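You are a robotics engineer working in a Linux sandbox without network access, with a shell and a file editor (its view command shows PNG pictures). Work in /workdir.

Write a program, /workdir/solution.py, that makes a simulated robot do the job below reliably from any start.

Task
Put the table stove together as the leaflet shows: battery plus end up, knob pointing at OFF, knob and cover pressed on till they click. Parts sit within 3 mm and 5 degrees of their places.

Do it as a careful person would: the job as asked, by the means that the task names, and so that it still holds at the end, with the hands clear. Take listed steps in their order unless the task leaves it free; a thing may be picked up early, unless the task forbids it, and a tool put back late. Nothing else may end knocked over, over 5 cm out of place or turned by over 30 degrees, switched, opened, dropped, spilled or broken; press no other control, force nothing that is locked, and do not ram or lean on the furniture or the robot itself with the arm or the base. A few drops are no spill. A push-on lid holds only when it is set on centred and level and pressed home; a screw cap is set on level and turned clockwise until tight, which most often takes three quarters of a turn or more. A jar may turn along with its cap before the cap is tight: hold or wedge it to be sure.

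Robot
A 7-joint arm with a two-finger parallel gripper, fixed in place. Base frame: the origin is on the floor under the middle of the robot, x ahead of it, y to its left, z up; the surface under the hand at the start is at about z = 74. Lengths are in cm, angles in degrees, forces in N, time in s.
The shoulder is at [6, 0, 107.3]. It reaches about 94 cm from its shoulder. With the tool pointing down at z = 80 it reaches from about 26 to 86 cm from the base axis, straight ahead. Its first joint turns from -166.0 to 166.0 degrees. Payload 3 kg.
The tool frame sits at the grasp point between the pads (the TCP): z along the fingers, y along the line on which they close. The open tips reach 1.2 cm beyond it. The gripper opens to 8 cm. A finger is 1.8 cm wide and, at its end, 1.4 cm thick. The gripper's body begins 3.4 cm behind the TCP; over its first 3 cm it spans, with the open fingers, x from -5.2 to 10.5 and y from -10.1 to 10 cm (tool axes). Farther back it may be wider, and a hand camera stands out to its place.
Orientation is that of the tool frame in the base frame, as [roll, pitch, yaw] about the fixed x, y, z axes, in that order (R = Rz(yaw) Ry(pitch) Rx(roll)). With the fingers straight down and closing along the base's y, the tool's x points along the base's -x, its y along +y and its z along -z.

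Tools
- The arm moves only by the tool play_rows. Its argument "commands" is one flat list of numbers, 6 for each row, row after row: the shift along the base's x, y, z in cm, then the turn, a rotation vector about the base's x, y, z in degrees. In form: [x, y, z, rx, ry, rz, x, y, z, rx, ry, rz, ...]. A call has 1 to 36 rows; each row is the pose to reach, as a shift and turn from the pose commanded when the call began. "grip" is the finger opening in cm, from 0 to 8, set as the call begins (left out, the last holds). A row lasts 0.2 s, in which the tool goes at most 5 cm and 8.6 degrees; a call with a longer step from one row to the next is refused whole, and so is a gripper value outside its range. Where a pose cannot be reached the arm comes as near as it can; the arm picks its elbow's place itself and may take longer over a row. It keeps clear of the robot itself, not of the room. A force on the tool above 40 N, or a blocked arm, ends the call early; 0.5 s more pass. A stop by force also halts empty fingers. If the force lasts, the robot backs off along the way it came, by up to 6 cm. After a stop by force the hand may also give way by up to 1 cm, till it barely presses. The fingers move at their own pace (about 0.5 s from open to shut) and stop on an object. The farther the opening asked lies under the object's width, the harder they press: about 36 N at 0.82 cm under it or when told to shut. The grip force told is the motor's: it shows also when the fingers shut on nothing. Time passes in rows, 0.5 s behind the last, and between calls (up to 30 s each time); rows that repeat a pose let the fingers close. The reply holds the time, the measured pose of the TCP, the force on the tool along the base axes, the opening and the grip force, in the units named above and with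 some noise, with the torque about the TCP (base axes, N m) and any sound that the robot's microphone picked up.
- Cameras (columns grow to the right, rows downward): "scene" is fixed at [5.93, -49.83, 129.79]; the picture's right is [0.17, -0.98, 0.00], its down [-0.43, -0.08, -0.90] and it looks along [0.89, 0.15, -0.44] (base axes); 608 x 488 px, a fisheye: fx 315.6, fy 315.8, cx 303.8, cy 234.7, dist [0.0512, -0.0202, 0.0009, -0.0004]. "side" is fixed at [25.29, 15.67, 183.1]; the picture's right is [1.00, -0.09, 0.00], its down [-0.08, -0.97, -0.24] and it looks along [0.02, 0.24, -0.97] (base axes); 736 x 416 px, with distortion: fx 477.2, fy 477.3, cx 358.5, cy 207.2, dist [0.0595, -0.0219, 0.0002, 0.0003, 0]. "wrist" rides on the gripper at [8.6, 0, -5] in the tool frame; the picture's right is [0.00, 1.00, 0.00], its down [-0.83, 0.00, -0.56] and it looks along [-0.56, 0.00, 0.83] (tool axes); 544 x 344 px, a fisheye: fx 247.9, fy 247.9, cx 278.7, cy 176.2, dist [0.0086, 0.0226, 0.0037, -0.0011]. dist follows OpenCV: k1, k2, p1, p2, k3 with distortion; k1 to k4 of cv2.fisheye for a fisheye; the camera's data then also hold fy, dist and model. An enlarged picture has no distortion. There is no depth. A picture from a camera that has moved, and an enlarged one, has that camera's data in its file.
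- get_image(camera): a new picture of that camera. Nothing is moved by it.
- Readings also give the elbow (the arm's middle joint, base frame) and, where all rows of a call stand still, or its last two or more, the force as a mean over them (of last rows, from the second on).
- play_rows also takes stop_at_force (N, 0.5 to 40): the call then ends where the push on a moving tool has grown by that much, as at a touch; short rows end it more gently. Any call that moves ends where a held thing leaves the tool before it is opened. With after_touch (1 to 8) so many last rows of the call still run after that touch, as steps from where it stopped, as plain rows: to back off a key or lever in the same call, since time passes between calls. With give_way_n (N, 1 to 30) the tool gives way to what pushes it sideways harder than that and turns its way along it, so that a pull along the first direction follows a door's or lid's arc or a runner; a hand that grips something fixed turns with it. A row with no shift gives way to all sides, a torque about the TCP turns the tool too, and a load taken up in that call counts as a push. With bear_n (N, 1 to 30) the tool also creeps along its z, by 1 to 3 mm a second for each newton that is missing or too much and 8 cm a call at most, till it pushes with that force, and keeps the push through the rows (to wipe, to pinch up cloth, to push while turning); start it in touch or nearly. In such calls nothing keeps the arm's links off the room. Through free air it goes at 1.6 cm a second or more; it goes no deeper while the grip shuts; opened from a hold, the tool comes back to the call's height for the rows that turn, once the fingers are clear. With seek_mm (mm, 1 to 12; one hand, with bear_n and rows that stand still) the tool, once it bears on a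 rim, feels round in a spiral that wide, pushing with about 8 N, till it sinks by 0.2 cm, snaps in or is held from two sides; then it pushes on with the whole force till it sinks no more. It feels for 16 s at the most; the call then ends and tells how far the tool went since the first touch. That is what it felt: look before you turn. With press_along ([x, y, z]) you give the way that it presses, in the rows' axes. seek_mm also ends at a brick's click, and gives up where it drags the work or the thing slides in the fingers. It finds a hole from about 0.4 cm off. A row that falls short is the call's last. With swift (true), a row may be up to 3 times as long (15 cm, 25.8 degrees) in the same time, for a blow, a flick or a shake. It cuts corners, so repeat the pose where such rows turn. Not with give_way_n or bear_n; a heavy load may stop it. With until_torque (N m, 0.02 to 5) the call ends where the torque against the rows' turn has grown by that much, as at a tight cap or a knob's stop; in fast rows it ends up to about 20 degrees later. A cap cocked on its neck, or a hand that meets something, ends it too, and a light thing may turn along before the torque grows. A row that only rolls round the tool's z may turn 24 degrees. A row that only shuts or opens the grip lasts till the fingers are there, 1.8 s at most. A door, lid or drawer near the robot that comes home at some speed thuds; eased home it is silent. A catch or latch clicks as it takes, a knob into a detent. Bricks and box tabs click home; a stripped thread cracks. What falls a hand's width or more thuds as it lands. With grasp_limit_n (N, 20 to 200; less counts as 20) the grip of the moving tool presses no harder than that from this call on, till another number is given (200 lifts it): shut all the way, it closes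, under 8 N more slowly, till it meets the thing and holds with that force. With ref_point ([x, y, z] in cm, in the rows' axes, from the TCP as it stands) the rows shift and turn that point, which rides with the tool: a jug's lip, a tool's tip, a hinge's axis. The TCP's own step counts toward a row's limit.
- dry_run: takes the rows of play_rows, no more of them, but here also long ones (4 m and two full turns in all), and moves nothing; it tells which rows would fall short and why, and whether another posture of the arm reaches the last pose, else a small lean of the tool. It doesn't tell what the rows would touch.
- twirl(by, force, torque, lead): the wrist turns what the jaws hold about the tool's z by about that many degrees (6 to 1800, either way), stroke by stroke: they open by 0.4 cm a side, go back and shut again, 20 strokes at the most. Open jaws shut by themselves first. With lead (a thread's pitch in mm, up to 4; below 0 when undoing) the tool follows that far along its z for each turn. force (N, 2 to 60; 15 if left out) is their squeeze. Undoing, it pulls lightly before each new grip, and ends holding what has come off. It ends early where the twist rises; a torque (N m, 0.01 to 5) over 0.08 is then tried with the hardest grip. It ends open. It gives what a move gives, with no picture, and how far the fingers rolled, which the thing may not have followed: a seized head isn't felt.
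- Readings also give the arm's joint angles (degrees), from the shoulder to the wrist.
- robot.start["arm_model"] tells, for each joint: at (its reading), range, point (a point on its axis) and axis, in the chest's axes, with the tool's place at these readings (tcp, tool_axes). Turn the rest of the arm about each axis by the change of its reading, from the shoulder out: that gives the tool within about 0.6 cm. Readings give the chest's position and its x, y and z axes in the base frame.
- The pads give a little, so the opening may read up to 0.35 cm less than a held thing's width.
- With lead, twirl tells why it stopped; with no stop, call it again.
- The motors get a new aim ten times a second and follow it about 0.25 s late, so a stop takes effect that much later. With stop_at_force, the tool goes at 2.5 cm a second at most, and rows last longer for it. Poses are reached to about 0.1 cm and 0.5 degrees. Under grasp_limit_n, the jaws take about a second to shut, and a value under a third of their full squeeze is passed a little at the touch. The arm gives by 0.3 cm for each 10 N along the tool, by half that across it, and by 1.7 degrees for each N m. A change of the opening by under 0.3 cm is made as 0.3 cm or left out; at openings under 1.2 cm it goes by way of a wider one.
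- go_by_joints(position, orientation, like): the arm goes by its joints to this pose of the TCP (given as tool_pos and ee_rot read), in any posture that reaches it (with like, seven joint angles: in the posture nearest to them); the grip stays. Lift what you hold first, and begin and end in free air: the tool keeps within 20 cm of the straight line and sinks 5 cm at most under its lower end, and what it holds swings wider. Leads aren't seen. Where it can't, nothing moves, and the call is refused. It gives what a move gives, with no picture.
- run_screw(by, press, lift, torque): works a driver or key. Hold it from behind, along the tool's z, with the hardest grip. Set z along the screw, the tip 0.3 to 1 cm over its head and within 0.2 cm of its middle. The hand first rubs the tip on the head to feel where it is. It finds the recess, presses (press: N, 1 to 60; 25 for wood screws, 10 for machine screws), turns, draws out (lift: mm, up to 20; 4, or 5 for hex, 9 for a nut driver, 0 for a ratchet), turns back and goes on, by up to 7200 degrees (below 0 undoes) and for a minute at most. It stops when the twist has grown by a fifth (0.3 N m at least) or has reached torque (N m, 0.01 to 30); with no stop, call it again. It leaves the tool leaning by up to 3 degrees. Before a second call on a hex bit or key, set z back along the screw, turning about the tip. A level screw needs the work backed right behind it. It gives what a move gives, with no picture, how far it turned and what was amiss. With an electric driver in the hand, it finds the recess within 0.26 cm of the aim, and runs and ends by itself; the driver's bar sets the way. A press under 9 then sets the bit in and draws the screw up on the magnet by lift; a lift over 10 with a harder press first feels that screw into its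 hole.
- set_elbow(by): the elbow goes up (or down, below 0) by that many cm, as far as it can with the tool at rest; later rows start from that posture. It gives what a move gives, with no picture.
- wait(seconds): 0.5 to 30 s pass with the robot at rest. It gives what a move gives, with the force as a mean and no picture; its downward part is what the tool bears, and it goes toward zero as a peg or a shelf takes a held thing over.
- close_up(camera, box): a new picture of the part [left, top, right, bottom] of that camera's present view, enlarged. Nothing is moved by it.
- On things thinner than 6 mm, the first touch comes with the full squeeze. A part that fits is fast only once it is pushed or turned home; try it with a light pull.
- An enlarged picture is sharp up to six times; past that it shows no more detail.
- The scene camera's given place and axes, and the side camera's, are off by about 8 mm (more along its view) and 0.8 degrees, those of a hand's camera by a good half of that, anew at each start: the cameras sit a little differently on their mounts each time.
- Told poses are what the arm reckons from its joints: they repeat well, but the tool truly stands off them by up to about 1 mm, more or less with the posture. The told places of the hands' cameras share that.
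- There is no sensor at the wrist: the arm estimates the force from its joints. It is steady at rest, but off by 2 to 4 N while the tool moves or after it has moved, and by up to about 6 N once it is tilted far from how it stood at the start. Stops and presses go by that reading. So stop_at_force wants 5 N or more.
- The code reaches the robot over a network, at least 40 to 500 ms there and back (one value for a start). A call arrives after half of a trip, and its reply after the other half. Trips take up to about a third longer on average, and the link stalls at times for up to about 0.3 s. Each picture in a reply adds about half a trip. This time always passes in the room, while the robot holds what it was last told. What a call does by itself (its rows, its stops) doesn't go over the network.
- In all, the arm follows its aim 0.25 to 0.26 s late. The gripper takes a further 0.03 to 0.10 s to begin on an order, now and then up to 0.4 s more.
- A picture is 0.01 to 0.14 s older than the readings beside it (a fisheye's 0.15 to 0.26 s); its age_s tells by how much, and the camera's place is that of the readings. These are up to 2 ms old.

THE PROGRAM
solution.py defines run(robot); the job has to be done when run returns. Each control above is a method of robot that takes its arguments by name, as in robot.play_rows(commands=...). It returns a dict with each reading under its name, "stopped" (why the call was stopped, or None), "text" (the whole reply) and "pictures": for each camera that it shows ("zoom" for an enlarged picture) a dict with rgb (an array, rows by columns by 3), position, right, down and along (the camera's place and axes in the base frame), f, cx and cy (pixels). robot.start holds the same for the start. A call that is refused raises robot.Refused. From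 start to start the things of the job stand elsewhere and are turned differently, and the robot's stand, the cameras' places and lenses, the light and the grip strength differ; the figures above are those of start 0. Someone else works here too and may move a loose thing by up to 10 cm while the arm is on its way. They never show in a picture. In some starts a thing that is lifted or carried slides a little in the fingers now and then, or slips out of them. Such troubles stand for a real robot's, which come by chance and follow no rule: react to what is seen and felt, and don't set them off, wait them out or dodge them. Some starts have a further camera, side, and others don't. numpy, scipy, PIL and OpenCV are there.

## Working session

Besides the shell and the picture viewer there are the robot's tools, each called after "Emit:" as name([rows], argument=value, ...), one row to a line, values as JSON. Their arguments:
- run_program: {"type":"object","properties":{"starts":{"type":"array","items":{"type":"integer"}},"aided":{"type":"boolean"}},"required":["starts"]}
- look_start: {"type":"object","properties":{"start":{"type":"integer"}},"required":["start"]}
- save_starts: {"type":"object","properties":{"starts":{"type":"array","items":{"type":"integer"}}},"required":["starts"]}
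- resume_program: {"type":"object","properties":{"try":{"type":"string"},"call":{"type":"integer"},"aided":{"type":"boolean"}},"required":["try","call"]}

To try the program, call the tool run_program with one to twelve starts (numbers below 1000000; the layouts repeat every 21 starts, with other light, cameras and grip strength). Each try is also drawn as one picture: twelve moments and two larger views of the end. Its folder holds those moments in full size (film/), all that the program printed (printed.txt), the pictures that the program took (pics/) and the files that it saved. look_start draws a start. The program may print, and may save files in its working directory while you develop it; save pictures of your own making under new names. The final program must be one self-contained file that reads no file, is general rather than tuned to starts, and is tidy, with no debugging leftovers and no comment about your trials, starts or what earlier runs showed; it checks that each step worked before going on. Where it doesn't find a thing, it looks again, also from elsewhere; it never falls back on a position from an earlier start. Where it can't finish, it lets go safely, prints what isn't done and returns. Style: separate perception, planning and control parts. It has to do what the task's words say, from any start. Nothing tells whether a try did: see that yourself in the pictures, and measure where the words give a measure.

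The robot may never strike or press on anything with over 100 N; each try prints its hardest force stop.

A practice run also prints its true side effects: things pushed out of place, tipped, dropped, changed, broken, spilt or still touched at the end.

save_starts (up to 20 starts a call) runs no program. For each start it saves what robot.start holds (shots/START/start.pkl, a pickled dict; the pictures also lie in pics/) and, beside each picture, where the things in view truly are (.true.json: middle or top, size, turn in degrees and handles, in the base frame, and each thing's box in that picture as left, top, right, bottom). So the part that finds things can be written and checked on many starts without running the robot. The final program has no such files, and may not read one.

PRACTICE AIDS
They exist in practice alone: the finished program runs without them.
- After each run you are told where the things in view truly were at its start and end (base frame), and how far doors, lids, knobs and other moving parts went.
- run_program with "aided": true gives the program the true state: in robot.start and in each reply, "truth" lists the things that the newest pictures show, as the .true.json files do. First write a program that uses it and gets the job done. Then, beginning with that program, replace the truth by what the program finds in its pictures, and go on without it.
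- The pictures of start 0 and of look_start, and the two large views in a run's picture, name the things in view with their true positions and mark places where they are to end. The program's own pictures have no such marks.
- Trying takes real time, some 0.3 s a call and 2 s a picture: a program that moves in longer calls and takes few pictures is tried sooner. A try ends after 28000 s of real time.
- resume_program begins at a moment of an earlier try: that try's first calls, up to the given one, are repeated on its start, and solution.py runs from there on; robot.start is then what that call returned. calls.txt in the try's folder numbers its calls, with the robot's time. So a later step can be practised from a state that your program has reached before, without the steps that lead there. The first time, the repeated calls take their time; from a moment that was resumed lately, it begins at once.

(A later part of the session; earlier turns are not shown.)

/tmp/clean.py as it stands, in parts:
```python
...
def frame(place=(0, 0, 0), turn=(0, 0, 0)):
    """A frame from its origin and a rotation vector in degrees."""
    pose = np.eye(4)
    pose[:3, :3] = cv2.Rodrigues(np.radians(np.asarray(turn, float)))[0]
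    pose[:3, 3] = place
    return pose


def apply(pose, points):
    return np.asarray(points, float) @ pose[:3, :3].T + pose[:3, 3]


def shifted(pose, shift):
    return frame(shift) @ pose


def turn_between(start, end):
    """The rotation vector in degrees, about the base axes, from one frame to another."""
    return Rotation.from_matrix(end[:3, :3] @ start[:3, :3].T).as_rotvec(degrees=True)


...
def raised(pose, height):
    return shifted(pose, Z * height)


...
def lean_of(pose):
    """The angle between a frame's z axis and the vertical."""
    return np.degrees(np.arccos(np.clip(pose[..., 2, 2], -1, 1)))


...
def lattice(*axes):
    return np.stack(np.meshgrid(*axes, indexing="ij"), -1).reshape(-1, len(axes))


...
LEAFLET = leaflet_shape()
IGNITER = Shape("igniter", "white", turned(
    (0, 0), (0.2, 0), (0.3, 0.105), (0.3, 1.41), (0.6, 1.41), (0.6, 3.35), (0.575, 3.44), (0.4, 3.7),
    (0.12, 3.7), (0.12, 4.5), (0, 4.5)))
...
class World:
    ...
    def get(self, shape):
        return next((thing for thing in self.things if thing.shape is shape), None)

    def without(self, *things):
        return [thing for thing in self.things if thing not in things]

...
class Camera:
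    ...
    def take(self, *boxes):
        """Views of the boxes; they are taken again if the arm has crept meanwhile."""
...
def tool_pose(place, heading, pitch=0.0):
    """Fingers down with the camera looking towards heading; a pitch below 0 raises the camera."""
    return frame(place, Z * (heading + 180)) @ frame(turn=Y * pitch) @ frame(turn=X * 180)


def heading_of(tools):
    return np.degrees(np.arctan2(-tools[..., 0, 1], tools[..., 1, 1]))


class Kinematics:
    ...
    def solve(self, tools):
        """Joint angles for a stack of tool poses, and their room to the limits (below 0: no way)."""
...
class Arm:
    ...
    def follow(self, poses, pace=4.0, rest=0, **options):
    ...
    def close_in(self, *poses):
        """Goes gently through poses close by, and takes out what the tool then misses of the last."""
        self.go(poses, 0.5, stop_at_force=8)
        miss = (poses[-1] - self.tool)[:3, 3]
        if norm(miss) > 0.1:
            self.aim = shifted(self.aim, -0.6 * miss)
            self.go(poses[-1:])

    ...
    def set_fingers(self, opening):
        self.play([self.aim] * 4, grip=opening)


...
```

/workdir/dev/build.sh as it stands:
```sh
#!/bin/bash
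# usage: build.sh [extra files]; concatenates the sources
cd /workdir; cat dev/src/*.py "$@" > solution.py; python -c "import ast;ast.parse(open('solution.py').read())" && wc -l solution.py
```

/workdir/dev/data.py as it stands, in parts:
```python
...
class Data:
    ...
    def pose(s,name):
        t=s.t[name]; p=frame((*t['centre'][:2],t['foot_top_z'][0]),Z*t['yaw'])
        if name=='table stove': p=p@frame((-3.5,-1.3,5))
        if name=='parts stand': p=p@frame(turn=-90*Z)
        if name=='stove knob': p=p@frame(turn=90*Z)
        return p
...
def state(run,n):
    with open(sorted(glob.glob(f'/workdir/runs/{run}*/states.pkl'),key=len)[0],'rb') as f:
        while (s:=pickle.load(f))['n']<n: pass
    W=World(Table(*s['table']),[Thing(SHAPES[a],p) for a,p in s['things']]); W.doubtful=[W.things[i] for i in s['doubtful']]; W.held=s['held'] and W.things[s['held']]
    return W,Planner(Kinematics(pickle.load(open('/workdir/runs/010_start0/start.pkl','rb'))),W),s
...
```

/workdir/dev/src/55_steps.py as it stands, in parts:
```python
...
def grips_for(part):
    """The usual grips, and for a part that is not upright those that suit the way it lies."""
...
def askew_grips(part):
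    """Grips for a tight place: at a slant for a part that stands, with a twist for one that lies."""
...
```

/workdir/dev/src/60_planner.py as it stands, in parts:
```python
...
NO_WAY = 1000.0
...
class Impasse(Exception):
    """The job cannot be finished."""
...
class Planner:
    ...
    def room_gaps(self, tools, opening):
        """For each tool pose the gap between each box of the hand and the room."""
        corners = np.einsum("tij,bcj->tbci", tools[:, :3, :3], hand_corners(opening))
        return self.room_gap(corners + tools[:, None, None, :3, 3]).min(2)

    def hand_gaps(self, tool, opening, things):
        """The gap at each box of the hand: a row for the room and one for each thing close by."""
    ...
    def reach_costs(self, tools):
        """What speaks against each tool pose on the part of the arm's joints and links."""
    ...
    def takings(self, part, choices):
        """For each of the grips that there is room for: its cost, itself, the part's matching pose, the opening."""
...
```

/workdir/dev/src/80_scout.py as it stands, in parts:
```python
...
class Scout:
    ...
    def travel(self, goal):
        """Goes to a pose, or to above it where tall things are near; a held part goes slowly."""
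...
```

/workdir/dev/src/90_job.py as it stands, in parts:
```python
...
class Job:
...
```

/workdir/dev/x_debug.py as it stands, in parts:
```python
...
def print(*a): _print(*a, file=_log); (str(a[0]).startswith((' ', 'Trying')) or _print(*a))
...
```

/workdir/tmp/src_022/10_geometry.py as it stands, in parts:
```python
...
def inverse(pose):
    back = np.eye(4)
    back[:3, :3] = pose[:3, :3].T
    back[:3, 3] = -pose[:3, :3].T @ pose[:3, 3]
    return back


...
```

```bash
cd /workdir && tail -n 22 runs/044_start58/solution.py; head -5 runs/044_start58/trace.txt | cut -c1-200; cat dev/src/10*.py | sed -n 1,302p
```

```text
    for step in STEPS:
        mid, tr = _truth(Thing(step.shape, P @ step.seat))
        if not tr: bad.append(step.shape.name + '?'); continue
        d = norm(mid - tr['centre']); a = max(tr['tilt'], 0 if is_round(step.shape) else abs((bearing((P @ step.seat)[:3, 0]) - tr['yaw'] + 45) % 90 - 45))
        if d > .24 or a > 2.5: bad.append(f'{step.shape.name} {d:.2f} {a:.0f}')
    print('VERDICT', bad or 'ok')
def run(robot):
    _R.append(_Rob(robot))
    if _RESUME: _R[0].start = {**_pickle.load(open('/workdir/runs/010_start0/start.pkl', 'rb')), **_R[0].start}
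    t = _time.time(); _run(_R[0]); _verdict(); print(f'real {_time.time() - t:.0f}s cpu {_time.process_time():.0f}s')
_RESUME = ('040_start58', 34, 0)
def _c(j, step, part):
    lf = j.world.get(LEAFLET); a = j.arm
    T = lf.pose @ tool_pose((18, -10.5, 6.5), 90, 0)
    print('gaps', j.planner.hand_gaps(T, 0, j.world.things).min(1))
    j.scout.travel(raised(T, 8)); a.set_fingers(0); a.close_in(raised(T, 8), T)
    print(a.follow([shifted(T, lf.pose[:3, 1] * 7.5)], 0.3, 2, stop_at_force=9), a.force, (inverse(lf.pose) @ a.tool)[:3, 3])
    j.scout.camera.take(j.scout.camera.whole); print([t for t in _R[0].truth if t['name'] == 'leaflet'])
    a.follow([T, raised(T, 10)], 1, 2)
    j.scout.camera.take(j.scout.camera.whole); print([t for t in _R[0].truth if t['name'] == 'leaflet'])
    raise Impasse('test')
Job.complete = _c
gaps [5.3  9.21 2.7  2.97 6.55 6.79 0.87 5.45]
 > 35 t=51 n=22  [41.75 35.52 88.48] F [-1.5 -0.8 -0.4] w 8.0 0.2 
 > 36 t=55 n=17  [74.55 35.13 88.48] F [-0.7 -1.2  0.4] w 8.0 0.1 
 > 37 t=58 n=4 {'grip': 0} [74.55 35.13 88.49] F [-0.7 -1.2  0.6] w 0.0 20.5 
 > 38 t=63 n=21 {'stop_at_force': 8} [74.53 35.18 80.46] F [-0.6 -1.6  0.7] w 0.0 20.6 
# ======================================================================================
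# Geometry: frames (4 x 4 matrices) and solids
# ======================================================================================

X, Y, Z = np.eye(3)


def frame(place=(0, 0, 0), turn=(0, 0, 0)):
    """A frame from its origin and a rotation vector in degrees."""
    pose = np.eye(4)
    pose[:3, :3] = cv2.Rodrigues(np.radians(np.asarray(turn, float)))[0]
    pose[:3, 3] = place
    return pose


def apply(pose, points):
    return np.asarray(points, float) @ pose[:3, :3].T + pose[:3, 3]


def shifted(pose, shift):
    return frame(shift) @ pose


def turn_between(start, end):
    """The rotation vector in degrees, about the base axes, from one frame to another."""
    return Rotation.from_matrix(end[:3, :3] @ start[:3, :3].T).as_rotvec(degrees=True)


def blend(start, end, share):
    pose = frame(turn=turn_between(start, end) * share) @ start
    pose[:3, 3] = start[:3, 3] + (end[:3, 3] - start[:3, 3]) * share
    return pose


def is_near(pose, other, distance, angle):
    return norm(pose[:3, 3] - other[:3, 3]) < distance and norm(turn_between(pose, other)) < angle


def raised(pose, height):
    return shifted(pose, Z * height)


def unit(vectors):
    return vectors / (norm(vectors, axis=-1, keepdims=True) + 1e-12)


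def wrap(angle):
    return (angle + 180.0) % 360.0 - 180.0


def bearing(vector):
    return np.degrees(np.arctan2(vector[1], vector[0]))


def heading_vector(angle):
    return np.array([np.cos(np.radians(angle)), np.sin(np.radians(angle)), 0.0])


def lean_of(pose):
    """The angle between a frame's z axis and the vertical."""
    return np.degrees(np.arccos(np.clip(pose[..., 2, 2], -1, 1)))


def spaced(start, end, step):
    """Points spread evenly over a segment, leaving out its ends."""
    count = max(1, int(round(norm(end - start) / step)))
    return start + (np.arange(count)[:, None] + 0.5) / count * (end - start)


def lattice(*axes):
    return np.stack(np.meshgrid(*axes, indexing="ij"), -1).reshape(-1, len(axes))


def span(reach, step):
    """Values from -reach to reach that include zero."""
    count = int(np.ceil(reach / step - 1e-9))
    return np.arange(-count, count + 1) * step


def thinned(rows, count):
    return rows[np.linspace(0, len(rows) - 1, count).astype(int)]


def circle(radius, height, step):
    angles = np.linspace(0, 2 * np.pi, 2 * max(3, int(np.pi * radius / step)), endpoint=False)
    radial = np.stack([np.cos(angles), np.sin(angles), 0 * angles], 1)
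    return radial * radius + Z * height, radial


class Lathe:
    """A solid of revolution, given by its counter-clockwise (radius, height) outline."""

    def __init__(self, outline, at=(0, 0, 0)):
        self.corners = np.array(outline, float)
        self.at = np.array(at, float)
        self.sides = np.roll(self.corners, -1, 0) - self.corners
        self.normals = unit(self.sides[:, ::-1] * (1, -1))

    def edges(self, eye, step):
        """Points and tangents on the creases and on the silhouette, as seen from eye."""
        eye = eye - self.at
        points, tangents = [], []
        for i, (radius, height) in enumerate(self.corners):
            before, after = self.normals[i - 1], self.normals[i]
            if radius == 0:
                continue
            ring, radial = circle(radius, height, step)
            if before @ after > 0.88:
                sight = np.stack([((eye - ring) * radial).sum(1), eye[2] - ring[:, 2]], 1)
                rim = (sight @ before) * (sight @ after) < 0
                ring, radial = ring[rim], radial[rim]
            points.append(ring)
            tangents.append(radial[:, [1, 0, 2]] * (-1, 1, 0))
            needed = after @ (radius, height - eye[2])
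            offered = after[0] * norm(eye[:2])
            if abs(needed) < abs(offered):
                for sign in (-1, 1):
                    out = heading_vector(bearing(eye) + sign * np.degrees(np.arccos(needed / offered)))
                    start = out * radius + Z * height
                    along = out * self.sides[i, 0] + Z * self.sides[i, 1]
                    points.append(spaced(start, start + along, step))
                    tangents.append(np.tile(unit(along), (len(points[-1]), 1)))
        return np.vstack(points) + self.at, np.vstack(tangents)

    def hides(self, points, eye):
        """Which of the points this solid hides from eye."""
        start, ray = points - self.at, unit(eye - points)
        (x, y, z), (dx, dy, dz) = start.T[:, :, None], ray.T[:, :, None]
        across, up = self.normals.T
        rest = (self.normals * self.corners).sum(1) - up * z
        a = across ** 2 * (dx * dx + dy * dy) - (up * dz) ** 2 + 1e-12
        b = across ** 2 * (x * dx + y * dy) + rest * up * dz
        square = b * b - a * (across ** 2 * (x * x + y * y) - rest ** 2)
        hidden = np.zeros(len(points), bool)
        for sign in (-1, 1):
            way = (sign * np.sqrt(np.maximum(square, 0)) - b) / a
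            dr = np.hypot(x + way * dx, y + way * dy) - self.corners[:, 0]
            dh = z + way * dz - self.corners[:, 1]
            share = (dr * self.sides[:, 0] + dh * self.sides[:, 1]) / (self.sides ** 2).sum(1)
            on_face = (abs(dr * across + dh * up) < 1e-4) & (share >= 0) & (share <= 1)
            hidden |= (on_face & (way > 0.02)).any(1)
        return hidden

    def skin(self, step):
        rings = [self.corners] + [spaced(c, c + s, step) for c, s in zip(self.corners, self.sides)
                                  if norm(s) > step]
        return np.vstack([circle(r, h, step)[0] for r, h in np.vstack(rings) if r > 0]) + self.at


class Wires:
    """Straight lines, each given by its two ends."""

    def __init__(self, ends):
        self.ends = np.array(ends, float)

    def edges(self, eye, step):
        points = [spaced(a, b, step) for a, b in self.ends]
        return np.vstack(points), np.repeat(unit(self.ends[:, 1] - self.ends[:, 0]), [len(p) for p in points], 0)

    def hides(self, points, eye):
        return np.zeros(len(points), bool)

    def skin(self, step):
        return np.vstack([spaced(a, b, step) for a, b in self.ends])


class Prism(Wires):
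    """An (x, z) outline, star-shaped about its first corner, extruded over a range of y."""

    def __init__(self, outline, depth, pose=np.eye(4)):
        count = len(outline)
        self.corners = apply(pose, [(x, y, z) for y in depth for x, z in outline])
        lines, faces = [], []
        for i in range(count):
            j = (i + 1) % count
            lines += [(i, j), (i + count, j + count), (i, i + count)]
            faces += [(i, j, j + count), (i, j + count, i + count)]
            if 0 < i < count - 1:
                faces += [(0, i, j), (count, i + count, j + count)]
        super().__init__(self.corners[np.array(lines)])
        self.faces = self.corners[np.array(faces)]

    def hides(self, points, eye):
        faces = self.faces - eye
        shares = (points - eye) @ np.linalg.inv(faces[abs(np.linalg.det(faces)) > 1e-9])
        behind = (shares.sum(2) - 1) * norm(points - eye, axis=1) > 0.02
        return (behind & (shares.min(2) >= 0)).any(0)

    def skin(self, step):
        points = [self.corners, super().skin(step)]
        for a, b, c in self.faces:
            for start in spaced(a, b, step):
                points.append(spaced(start, start + (c - b) * norm(start - a) / norm(b - a), step))
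        return np.vstack(points)


class Cutout(Prism):
    """A plate with rounded edges, of which only the silhouette shows; its outline runs counter-clockwise."""

    def __init__(self, outline, thickness, rounding):
        after = unit(np.roll(outline, -1, 0) - outline)[:, ::-1] * (-1, 1)
        before = np.roll(after, 1, 0)
        core = outline + rounding * (before + after) / (1 + (before * after).sum(1, keepdims=True))
        super().__init__(core, (rounding - thickness / 2, thickness / 2 - rounding))
        self.rounding, self.body = rounding, Prism(outline, (-thickness / 2, thickness / 2))

    def skin(self, step):
        return self.body.skin(step)

    def edges(self, eye, step):
        """As seen from eye, the tangents have the solid on their left."""
        front, back = np.arange(len(self.corners)).reshape(2, -1)
        borders = set()
        for face in [front, back[::-1], *zip(front, back, np.roll(back, -1), np.roll(front, -1))]:
            corners = self.corners[list(face)]
            if np.cross(corners, np.roll(corners, -1, 0)).sum(0) @ (eye - corners[0]) > 0:
                borders.update(zip(face, np.roll(face, -1)))
        rim = sorted(line for line in borders if line[::-1] not in borders)
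        points, tangents = Wires(self.corners[np.array(rim)]).edges(eye, step)
        return points + self.rounding * unit(np.cross(tangents, eye - points)), tangents


def rectangle(x, z):
    return [(x[0], z[0]), (x[1], z[0]), (x[1], z[1]), (x[0], z[1])]


def block(x, y, z, pose=np.eye(4)):
    return Prism(rectangle(x, z), y, pose)


class Shape:
    """Some solids in a common frame; those listed as plain hide things but show no edges."""

    def __init__(self, name, colour, solids, plain=()):
        self.name, self.colour = name, colour
        self.solids, self.plain = list(solids), list(plain)

    def hides(self, points, eye):
        hidden = np.zeros(len(points), bool)
        for solid in self.solids + self.plain:
            hidden[~hidden] = solid.hides(points[~hidden], eye)
        return hidden

    def edges(self, eye, step):
        """Points and tangents of the edges that can be seen from eye."""
        points, tangents = (np.vstack(part) for part in zip(*(solid.edges(eye, step) for solid in self.solids)))
        seen = ~self.hides(points, eye)
        return points[seen], tangents[seen]

    @lru_cache(maxsize=None)
    def sketch(self, eye):
        """A few edge points, their tangents and a few points of the face, for a quick search."""
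        eye, face = np.array(eye), self.skin(self.reach / 5)
        points, tangents = self.edges(eye, self.reach / 20)
        return thinned(points, 90), thinned(tangents, 90), thinned(face[~self.hides(face, eye)], 23)

    @lru_cache(maxsize=None)
    def skin(self, step):
        return np.vstack([solid.skin(step) for solid in self.solids + self.plain])

    @cached_property
    def hull(self):
        return self.skin(0.3)[ConvexHull(self.skin(0.3)).vertices]

    @cached_property
    def middle(self):
        return (self.skin(2.0).min(0) + self.skin(2.0).max(0)) / 2

    @cached_property
    def reach(self):
        """The radius of a ball about the middle that holds the shape."""
        return norm(self.skin(2.0) - self.middle, axis=1).max()


@dataclass(eq=False)
class Thing:
    """A shape at a pose."""

    shape: Shape
    pose: np.ndarray

    @property
    def middle(self):
        return apply(self.pose, self.shape.middle)

    def skin(self, step):
        return apply(self.pose, self.shape.skin(step))

    def contains(self, points):
        """Which points lie inside, that is, have one and the same solid over and under them."""
        inner = apply(inverse(self.pose), points)
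        return np.any([solid.hides(inner, Z * 999) & solid.hides(inner, Z * -999)
                       for solid in self.shape.solids + self.shape.plain], axis=0)

    def hides(self, points, eye):
        hidden = norm(np.cross(unit(points - eye), self.middle - eye), axis=1) < 1.1 * self.shape.reach
        if hidden.any():
            back = inverse(self.pose)
            hidden[hidden] = self.shape.hides(apply(back, points[hidden]), apply(back, eye))
        return hidden
```

```bash
cd /workdir && cat > dev/x_opt.py <<'E'
_RESUME = ('040_start58', 34, 0)
def _c(j, step, part):
    lf = j.world.get(LEAFLET); a = j.arm
    T = lf.pose @ tool_pose((8, -12.5, 2.2), 90, -35)
    E = shifted(T, lf.pose[:3, 1] * 5)
    print('gaps', j.planner.hand_gaps(T, 0, j.world.things).min(1), j.planner.kinematics.solve([T, E]))
    j.scout.travel(raised(T, 8)); a.set_fingers(0); a.close_in(raised(T, 8), T)
    print(a.follow([E], 0.2, 2, stop_at_force=7), a.force, (inverse(lf.pose) @ a.tool)[:3, 3])
    a.follow([T, raised(T, 10)], 1, 2)
    j.scout.camera.take(j.scout.camera.whole); print([t for t in _R[0].truth if t['name'] == 'leaflet'])
    raise Impasse('test')
Job.complete = _c
_verdict = lambda: None
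E
cat > dev/t_16b.py <<'E'
from data import *
np.set_printoptions(precision=2,suppress=True,linewidth=200)
W,P,s=state('040_start58',60)
lf=W.get(LEAFLET)
for t in W.things: print(t.shape.name, apply(inverse(lf.pose),t.middle))
for x in (-15,-8,0,8,12,15,18,20):
  for p in (-15,-25,-35,-45):
    T = lf.pose @ tool_pose((x, -12.5, 2.2), 90, p); E=shifted(T,lf.pose[:3,1]*5)
    g=P.hand_gaps(T,0,W.things)
    print(x,p,g.min(1),P.reach_costs(np.array([T,E])))
E
cd dev; python t_16b.py
```

```text
stove [ -4.8  -32.52   3.89]
parts stand [ 24.24 -25.14   1.2 ]
support fin [ 16.72 -22.5    4.7 ]
support fin [ 21.72 -22.45   4.7 ]
support fin [ 26.72 -22.4    4.7 ]
support fin [ 31.72 -22.35   4.7 ]
leaflet [ 0.   -0.02 13.25]
drip pan [-32.85 -24.21   1.  ]
flame ring [-34.31 -41.13   0.65]
battery [-44.87 -37.6    3.08]
centre cap [ 24.82 -39.25   1.15]
battery cover [ 40.22 -36.84   1.45]
knob [ 18.68 -41.93   1.42]
burner head [-25.95 -40.89   2.3 ]
flame probe [  8.31 -14.63   2.4 ]
igniter [24.21 -0.12  2.23]
-15 -15 [ 0.81  4.9  -1.  ] [   0. 1000.]
-15 -25 [ 0.73  6.86 -1.  ] [1000. 1000.]
-15 -35 [ 0.7   8.13 -1.  ] [1000. 1000.]
-15 -45 [ 0.72  8.75 -1.  ] [1000. 1000.]
-8 -15 [ 0.81  4.58 -1.  ] [   0. 1000.]
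-8 -25 [ 0.73  6.44 -1.  ] [1000. 1000.]
-8 -35 [ 0.7   7.05 -1.  ] [1000. 1000.]
-8 -45 [ 0.72  7.21 -1.  ] [1000. 1000.]
0 -15 [ 0.81  4.25 -1.    1.51] [   0. 1000.]
0 -25 [ 0.73  5.86 -1.    2.08] [1000. 1000.]
0 -35 [ 0.7   5.83 -1.    2.66] [1000. 1000.]
0 -45 [ 0.72  5.94 -1.    3.22] [1000. 1000.]
8 -15 [ 0.81  4.08  6.01  4.9   5.23 -1.    0.37] [   0. 1000.]
8 -25 [ 0.73  5.62  6.15  5.92  6.18 -1.    0.22] [1000. 1000.]
8 -35 [ 0.7   7.14  6.11  6.93 -1.    0.13] [1000. 1000.]
8 -45 [ 0.72  7.56  7.62 -1.    0.14] [1000. 1000.]
12 -15 [ 0.81  4.2   4.13  2.3   4.85  5.63 -1.    1.03] [   0. 1000.]
12 -25 [ 0.73  5.71  4.01  3.05  5.87 -1.    1.17] [1000. 1000.]
12 -35 [ 0.7   7.21  3.95  4.33  6.88 -1.    1.35] [1000. 1000.]
12 -45 [ 0.72  7.76  5.83  7.57 -1.    1.55  3.93] [1000. 1000.]
15 -15 [ 0.81  5.72  4.05  0.5   4.27  4.81 -1.    1.51] [   0.24 1000.  ]
15 -25 [ 0.73  6.91  3.93  2.06  4.71  5.82 -1.    2.08] [1000. 1000.]
15 -35 [ 0.7   8.19  3.86  3.71  5.62  6.86 -1.    2.66] [1000. 1000.]
15 -45 [ 0.72  8.94  5.38  6.82  7.63 -1.    3.22  3.86] [1000. 1000.]
18 -15 [ 0.81  7.21  4.02  0.5   1.33  4.8   5.14 -1.    1.51] [1000. 1000.]
18 -25 [ 0.73  8.04  3.9   2.06  2.39  5.82  6.09 -1.    2.08] [1000. 1000.]
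18 -35 [ 0.7   8.73  3.83  3.71  3.89  6.83 -1.    2.66] [1000. 1000.]
18 -45 [ 0.72  5.37  5.49  7.52 -1.    3.22  2.38] [1000. 1000.]
20 -15 [ 0.81  7.21  4.    0.99  0.49  4.27  4.76 -1.    2.09] [1000. 1000.]
20 -25 [ 0.73  3.88  2.24  2.04  4.7   5.78 -1.    2.53] [1000. 1000.]
20 -35 [ 0.7   3.82  3.8   3.68  5.6   6.81 -1.    3.03] [1000. 1000.]
20 -45 [ 0.72  5.44  5.32  6.79  7.58 -1.    3.54  2.07] [1000. 1000.]
```

```bash
cd /workdir/dev && cat > t_16b.py <<'E'
from data import *
np.set_printoptions(precision=2,suppress=True,linewidth=200)
W,P,s=state('040_start58',60)
lf=W.get(LEAFLET); ig=W.get(IGNITER); ig.pose=frame((86.4,37.8,74)); L0=lf.pose
def show(tag):
    o=P.takings(ig,grips_for(ig)) or P.takings(ig,askew_grips(ig))
    print(tag,[(round(c,1),g.width,round(heading_of(p@g.approach)),round(180-lean_of(p@g.approach)),round(norm(turn_between(g.tool,g.approach))),P.kinematics.solve([p@g.approach])[0][0].round()) for c,g,p,op in o[:2]])
lf.pose=L0@frame((-30,0,0)); show('away')
for d in (2,4,6,8,10):
    lf.pose=L0@frame((-d,0,0)); show(f'left {d}')
for d in (2,4,6,8,10):
    lf.pose=L0@frame((0,d,0)); show(f'back {d}')
for a in (6,10,14,18,22):
    lf.pose=L0@frame((-12,0,0),Z*a)@frame((12,0,0)); show(f'turn {a}')
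for a in (-6,-10,-14,-18,-22):
    lf.pose=L0@frame((0,12,0),Z*a)@frame((0,-12,0)); show(f'turn {a}')
E
python t_16b.py
```

```text
away [(np.float64(6.6), 0.24, 180, 40, 0, array([  27.,   84.,   -1.,   33.,  -33.,   30., -129.]))]
left 2 []
left 4 []
left 6 []
left 8 []
left 10 []
back 2 []
back 4 []
back 6 []
back 8 []
back 10 []
turn 6 []
turn 10 []
turn 14 []
turn 18 []
turn 22 []
turn -6 []
turn -10 []
turn -14 []
turn -18 []
turn -22 []
```

```bash
cd /workdir/dev && cat > t_16.py <<'E'
from data import *
np.set_printoptions(precision=2,suppress=True,linewidth=200)
W,P,s=state('040_start58',60)
ig=W.get(IGNITER); lf=W.get(LEAFLET); ig.pose=frame((86.4,37.8,74)); L0=frame((69.4,55.3,74),Z*-47)
cands=[]
for h,w in ((2.9,1.2),(4.1,.24)):
    C=lattice(range(-180,180,5),range(-80,81,5),range(-40,41,10))
    T=np.array([tool_pose((86.4,37.8,74+h),a,b)@frame(turn=X*c)@frame(-Z*.6) for a,b,c in C])
    ok=(P.room_gaps(T,2.)>0.2).all(1); C,T=C[ok],T[ok]
    ok=P.reach_costs(T)<NO_WAY; C,T=C[ok],T[ok]; print(h,len(T))
    cands+=[(h,c,t) for c,t in zip(C,T) if P.hand_gaps(t,2.,W.without(ig,lf)).min()>.2]
print(len(cands))
def show(tag):
    res=[(P.hand_gaps(t,2.,[lf])[1:].min(initial=9)+1,h,c) for h,c,t in cands]
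    print(tag,[(round(float(r[0]),1),r[1],r[2].tolist()) for r in [max(res,key=lambda r:r[0]),max((r for r in res if r[2][2]==0),key=lambda r:r[0]),max((r for r in res if r[2][2]==0 and r[1]<3),key=lambda r:r[0])]])
lf.pose=L0; show('as is')
for d in (4.5,): lf.pose=L0@frame((-d,0,0)); show(f'left {d}')
for d in (4.5,9): lf.pose=L0@frame((0,d,0)); show(f'back {d}')
for a in (10,15,20): lf.pose=L0@frame((-12,0,0),Z*a)@frame((12,0,0)); show(f'turn {a}')
E
time python t_16.py
```

```text
2.9 0
4.1 124
124Traceback (most recent call last):
  File "/workdir/dev/t_16.py", line 16, in <module>
    lf.pose=L0; show('as is')
                ~~~~^^^^^^^^^
  File "/workdir/dev/t_16.py", line 15, in show
    print(tag,[(round(float(r[0]),1),r[1],r[2].tolist()) for r in [max(res,key=lambda r:r[0]),max((r for r in res if r[2][2]==0),key=lambda r:r[0]),max((r for r in res if r[2][2]==0 and r[1]<3),key=lambda r:r[0])]])
                                                                                                                                                    ~~~^^^^^^^^^^^^^^^^^^^^^^^^^^^^^^^^^^^^^^^^^^^^^^^^^^^^^^^^^^^^^
ValueError: max() iterable argument is empty

real	0m3.506s
user	0m3.469s
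sys	0m0.171s
```

```bash
cd /workdir && : > dev/x_opt.py && dev/build.sh dev/x_debug.py dev/x_opt.py
```

```text
2570 solution.py
```

Emit:
run_program(starts=[92,93,94,95,96,97,98,99,101,102,103,104], aided=true)

```text
start 92: the simulator could not run this start; take another

start 93: the program did not end by itself; ended at 34 s after 37 calls; force stops 0; side effects: none; picture: runs/051_start93/film.png
truly, at the start (base frame, cm): table stove middle [30.0, 42.7, 77.5], turned -44.0 degrees; igniter middle [45.4, 24.0, 76.2], turned -27.0 degrees; flame probe middle [55.2, 33.2, 77.4], turned -46.0 degrees; burner head middle [21.1, 66.4, 76.3], turned 66.0 degrees; flame ring middle [2.3, 53.6, 74.7], turned 85.0 degrees; centre cap middle [51.4, 8.2, 75.2], turned -118.0 degrees; drip pan middle [14.1, 78.4, 75.0], turned 38.0 degrees; support fin middle [53.2, 35.4, 78.7], turned 47.0 degrees; support fin middle [56.9, 32.0, 78.7], turned 47.0 degrees; support fin middle [60.6, 28.6, 78.7], turned 47.0 degrees; support fin middle [64.2, 25.2, 78.7], turned 47.0 degrees; battery middle [-2.2, 64.5, 77.1], turned 88.0 degrees; battery cover middle [49.0, 15.2, 75.4], turned 39.0 degrees; stove knob middle [39.8, 18.1, 75.4], turned 151.0 degrees
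truly, at the end (base frame, cm): table stove middle [30.0, 42.7, 77.5], turned -44.0 degrees; igniter middle [45.4, 24.0, 76.2], turned -27.0 degrees; flame probe middle [55.2, 33.2, 77.4], turned -46.0 degrees; burner head middle [21.1, 66.4, 76.3], turned 66.0 degrees; flame ring middle [2.3, 53.6, 74.7], turned 85.0 degrees; centre cap middle [51.4, 8.2, 75.2], turned -118.0 degrees; drip pan middle [14.1, 78.4, 75.0], turned 38.0 degrees; support fin middle [53.2, 35.4, 78.7], turned 47.0 degrees; support fin middle [56.9, 32.0, 78.7], turned 47.0 degrees; support fin middle [60.6, 28.6, 78.7], turned 47.0 degrees; support fin middle [64.2, 25.2, 78.7], turned 47.0 degrees; battery middle [-2.2, 64.5, 77.1], turned 88.0 degrees; battery cover middle [49.0, 15.2, 75.4], turned 39.0 degrees; stove knob middle [39.8, 18.1, 75.4], turned 151.0 degrees

start 94: the simulator could not run this start; take another

start 95: the simulator could not run this start; take another

start 96: the simulator could not run this start; take another

start 97: the program did not end by itself; ended at 39 s after 41 calls; force stops 0; side effects: none; picture: runs/051_start97/film.png
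truly, at the start (base frame, cm): table stove middle [41.6, 48.6, 77.5], turned -45.0 degrees; igniter middle [55.0, 27.8, 76.2], turned -98.0 degrees; flame probe middle [70.4, 39.9, 77.4], turned -119.0 degrees; burner head middle [13.7, 57.1, 76.3], turned 63.0 degrees; flame ring middle [4.5, 73.0, 74.7], turned -56.0 degrees; centre cap middle [78.0, 16.1, 75.2], turned 45.0 degrees; drip pan middle [29.8, 71.9, 75.0], turned -47.0 degrees; support fin middle [61.8, 40.9, 78.7], turned 55.0 degrees; support fin middle [65.9, 38.0, 78.7], turned 55.0 degrees; support fin middle [70.0, 35.1, 78.7], turned 55.0 degrees; support fin middle [74.0, 32.2, 78.7], turned 55.0 degrees; battery middle [10.9, 67.4, 77.1], turned 120.0 degrees; battery cover middle [59.5, 16.4, 75.4], turned 17.0 degrees; stove knob middle [52.3, 24.0, 75.4], turned 125.0 degrees; parts stand middle [66.4, 34.3, 75.2], turned -35.0 degrees
truly, at the end (base frame, cm): table stove middle [41.6, 48.6, 77.5], turned -45.0 degrees; igniter middle [55.0, 27.8, 76.2], turned -98.0 degrees; flame probe middle [70.4, 39.9, 77.4], turned -119.0 degrees; burner head middle [13.7, 57.1, 76.3], turned 63.0 degrees; flame ring middle [4.5, 73.0, 74.7], turned -56.0 degrees; centre cap middle [78.0, 16.1, 75.2], turned 45.0 degrees; drip pan middle [29.8, 71.9, 75.0], turned -47.0 degrees; support fin middle [61.8, 40.9, 78.7], turned 55.0 degrees; support fin middle [65.9, 38.0, 78.7], turned 55.0 degrees; support fin middle [70.0, 35.1, 78.7], turned 55.0 degrees; support fin middle [74.0, 32.2, 78.7], turned 55.0 degrees; battery middle [10.9, 67.4, 77.1], turned 120.0 degrees; battery cover middle [59.5, 16.4, 75.4], turned 17.0 degrees; stove knob middle [52.3, 24.0, 75.4], turned 125.0 degrees

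start 98: the simulator could not run this start; take another

start 99: the simulator could not run this start; take another

start 101: the simulator could not run this start; take another

start 102: the simulator could not run this start; take another

start 103: the simulator could not run this start; take another

start 104: the simulator could not run this start; take another
```

```bash
cd /workdir; df -h /workdir /tmp | cat; free -m; du -sh runs tmp shots 2>/dev/null; ls -la runs/051_start93 runs/051_start92 2>&1 | head -30; cat runs/051_start93/printed.txt | tail; tail -3 runs/051_start93/trace.txt | cut -c1-200; ps aux --sort=-rss | head -8 | cut -c1-160
```

```text
Filesystem      Size  Used Avail Use% Mounted on
/dev/vda        252G   20G   62G  24% /
/dev/vda        252G   20G   62G  24% /
               total        used        free      shared  buff/cache   available
Mem:            3984         282        3789          13          72        3702
Swap:              0           0           0
18G	runs
280M	tmp
71M	shots
runs/051_start92:
total 1928
drwxr-xr-x   5 agent agent    4096 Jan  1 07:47 .
drwxr-xr-x 153 agent agent    4096 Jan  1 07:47 ..
drwxr-xr-x   2 agent agent    4096 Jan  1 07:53 .link
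-rw-r--r--   1 agent agent 1814553 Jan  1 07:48 looks.pkl
drwxr-xr-x   2 agent agent    4096 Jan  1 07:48 ov
drwxr-xr-x   2 agent agent    4096 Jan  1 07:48 pics
-rw-r--r--   1 agent agent       0 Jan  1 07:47 printed.txt
-rw-r--r--   1 agent agent  128562 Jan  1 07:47 solution.py
-rw-r--r--   1 agent agent     698 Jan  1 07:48 trace.txt

runs/051_start93:
total 3076
drwxr-xr-x   5 agent agent    4096 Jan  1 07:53 .
drwxr-xr-x 153 agent agent    4096 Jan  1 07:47 ..
-rw-r--r--   1 agent agent     666 Jan  1  1970 calls.txt
drwxr-xr-x   2 agent agent    4096 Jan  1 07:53 film
-rw-r--r--   1 agent agent 1178011 Jan  1  1970 film.png
-rw-r--r--   1 agent agent 1806596 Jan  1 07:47 looks.pkl
drwxr-xr-x   2 agent agent    4096 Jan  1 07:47 ov
drwxr-xr-x   2 agent agent    4096 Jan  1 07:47 pics
-rw-r--r--   1 agent agent       0 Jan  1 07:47 printed.txt
-rw-r--r--   1 agent agent  128562 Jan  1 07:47 solution.py
-rw-r--r--   1 agent agent     765 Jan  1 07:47 trace.txt
 > 28 t=28 n=10  [  7.05  35.95 111.99] F [ 0.5 -1.4  0.1] w 7.99 0.1 
 > 33 t=32 n=10  [ -5.34  34.12 111.99] F [-0.4 -2.6  0.8] w 7.99 0.1 
  L 37 survey stove 0.85 [ 0.   -0.   -0.01] [-0. -0. -0.] err [0.22 0.04 0.01] yaw -44.0 tilt 0 0.0
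USER       PID %CPU %MEM    VSZ   RSS TTY      STAT START   TIME COMMAND
root         1  0.3  0.3  68088 15260 ?        S<Ll  2026   6:05 /process_api --firecracker-init --addr 0.0.0.0:2024 --max-ws-buffer-size 32768 --block-local-co
agent     7454  0.0  0.1   7112  4236 ?        R    08:02   0:00 ps aux --sort=-rss
agent     7440  0.0  0.0   6248  3476 ?        S    08:02   0:00 bash /dev/fd/3
agent      449  0.0  0.0   6248  3444 ?        Ss    2026   0:01 bash /dev/fd/3
agent     7456  0.0  0.0   7696  3392 ?        S    08:02   0:00 cut -c1-160
agent     7455  0.0  0.0   7696  3244 ?        S    08:02   0:00 head -8
```

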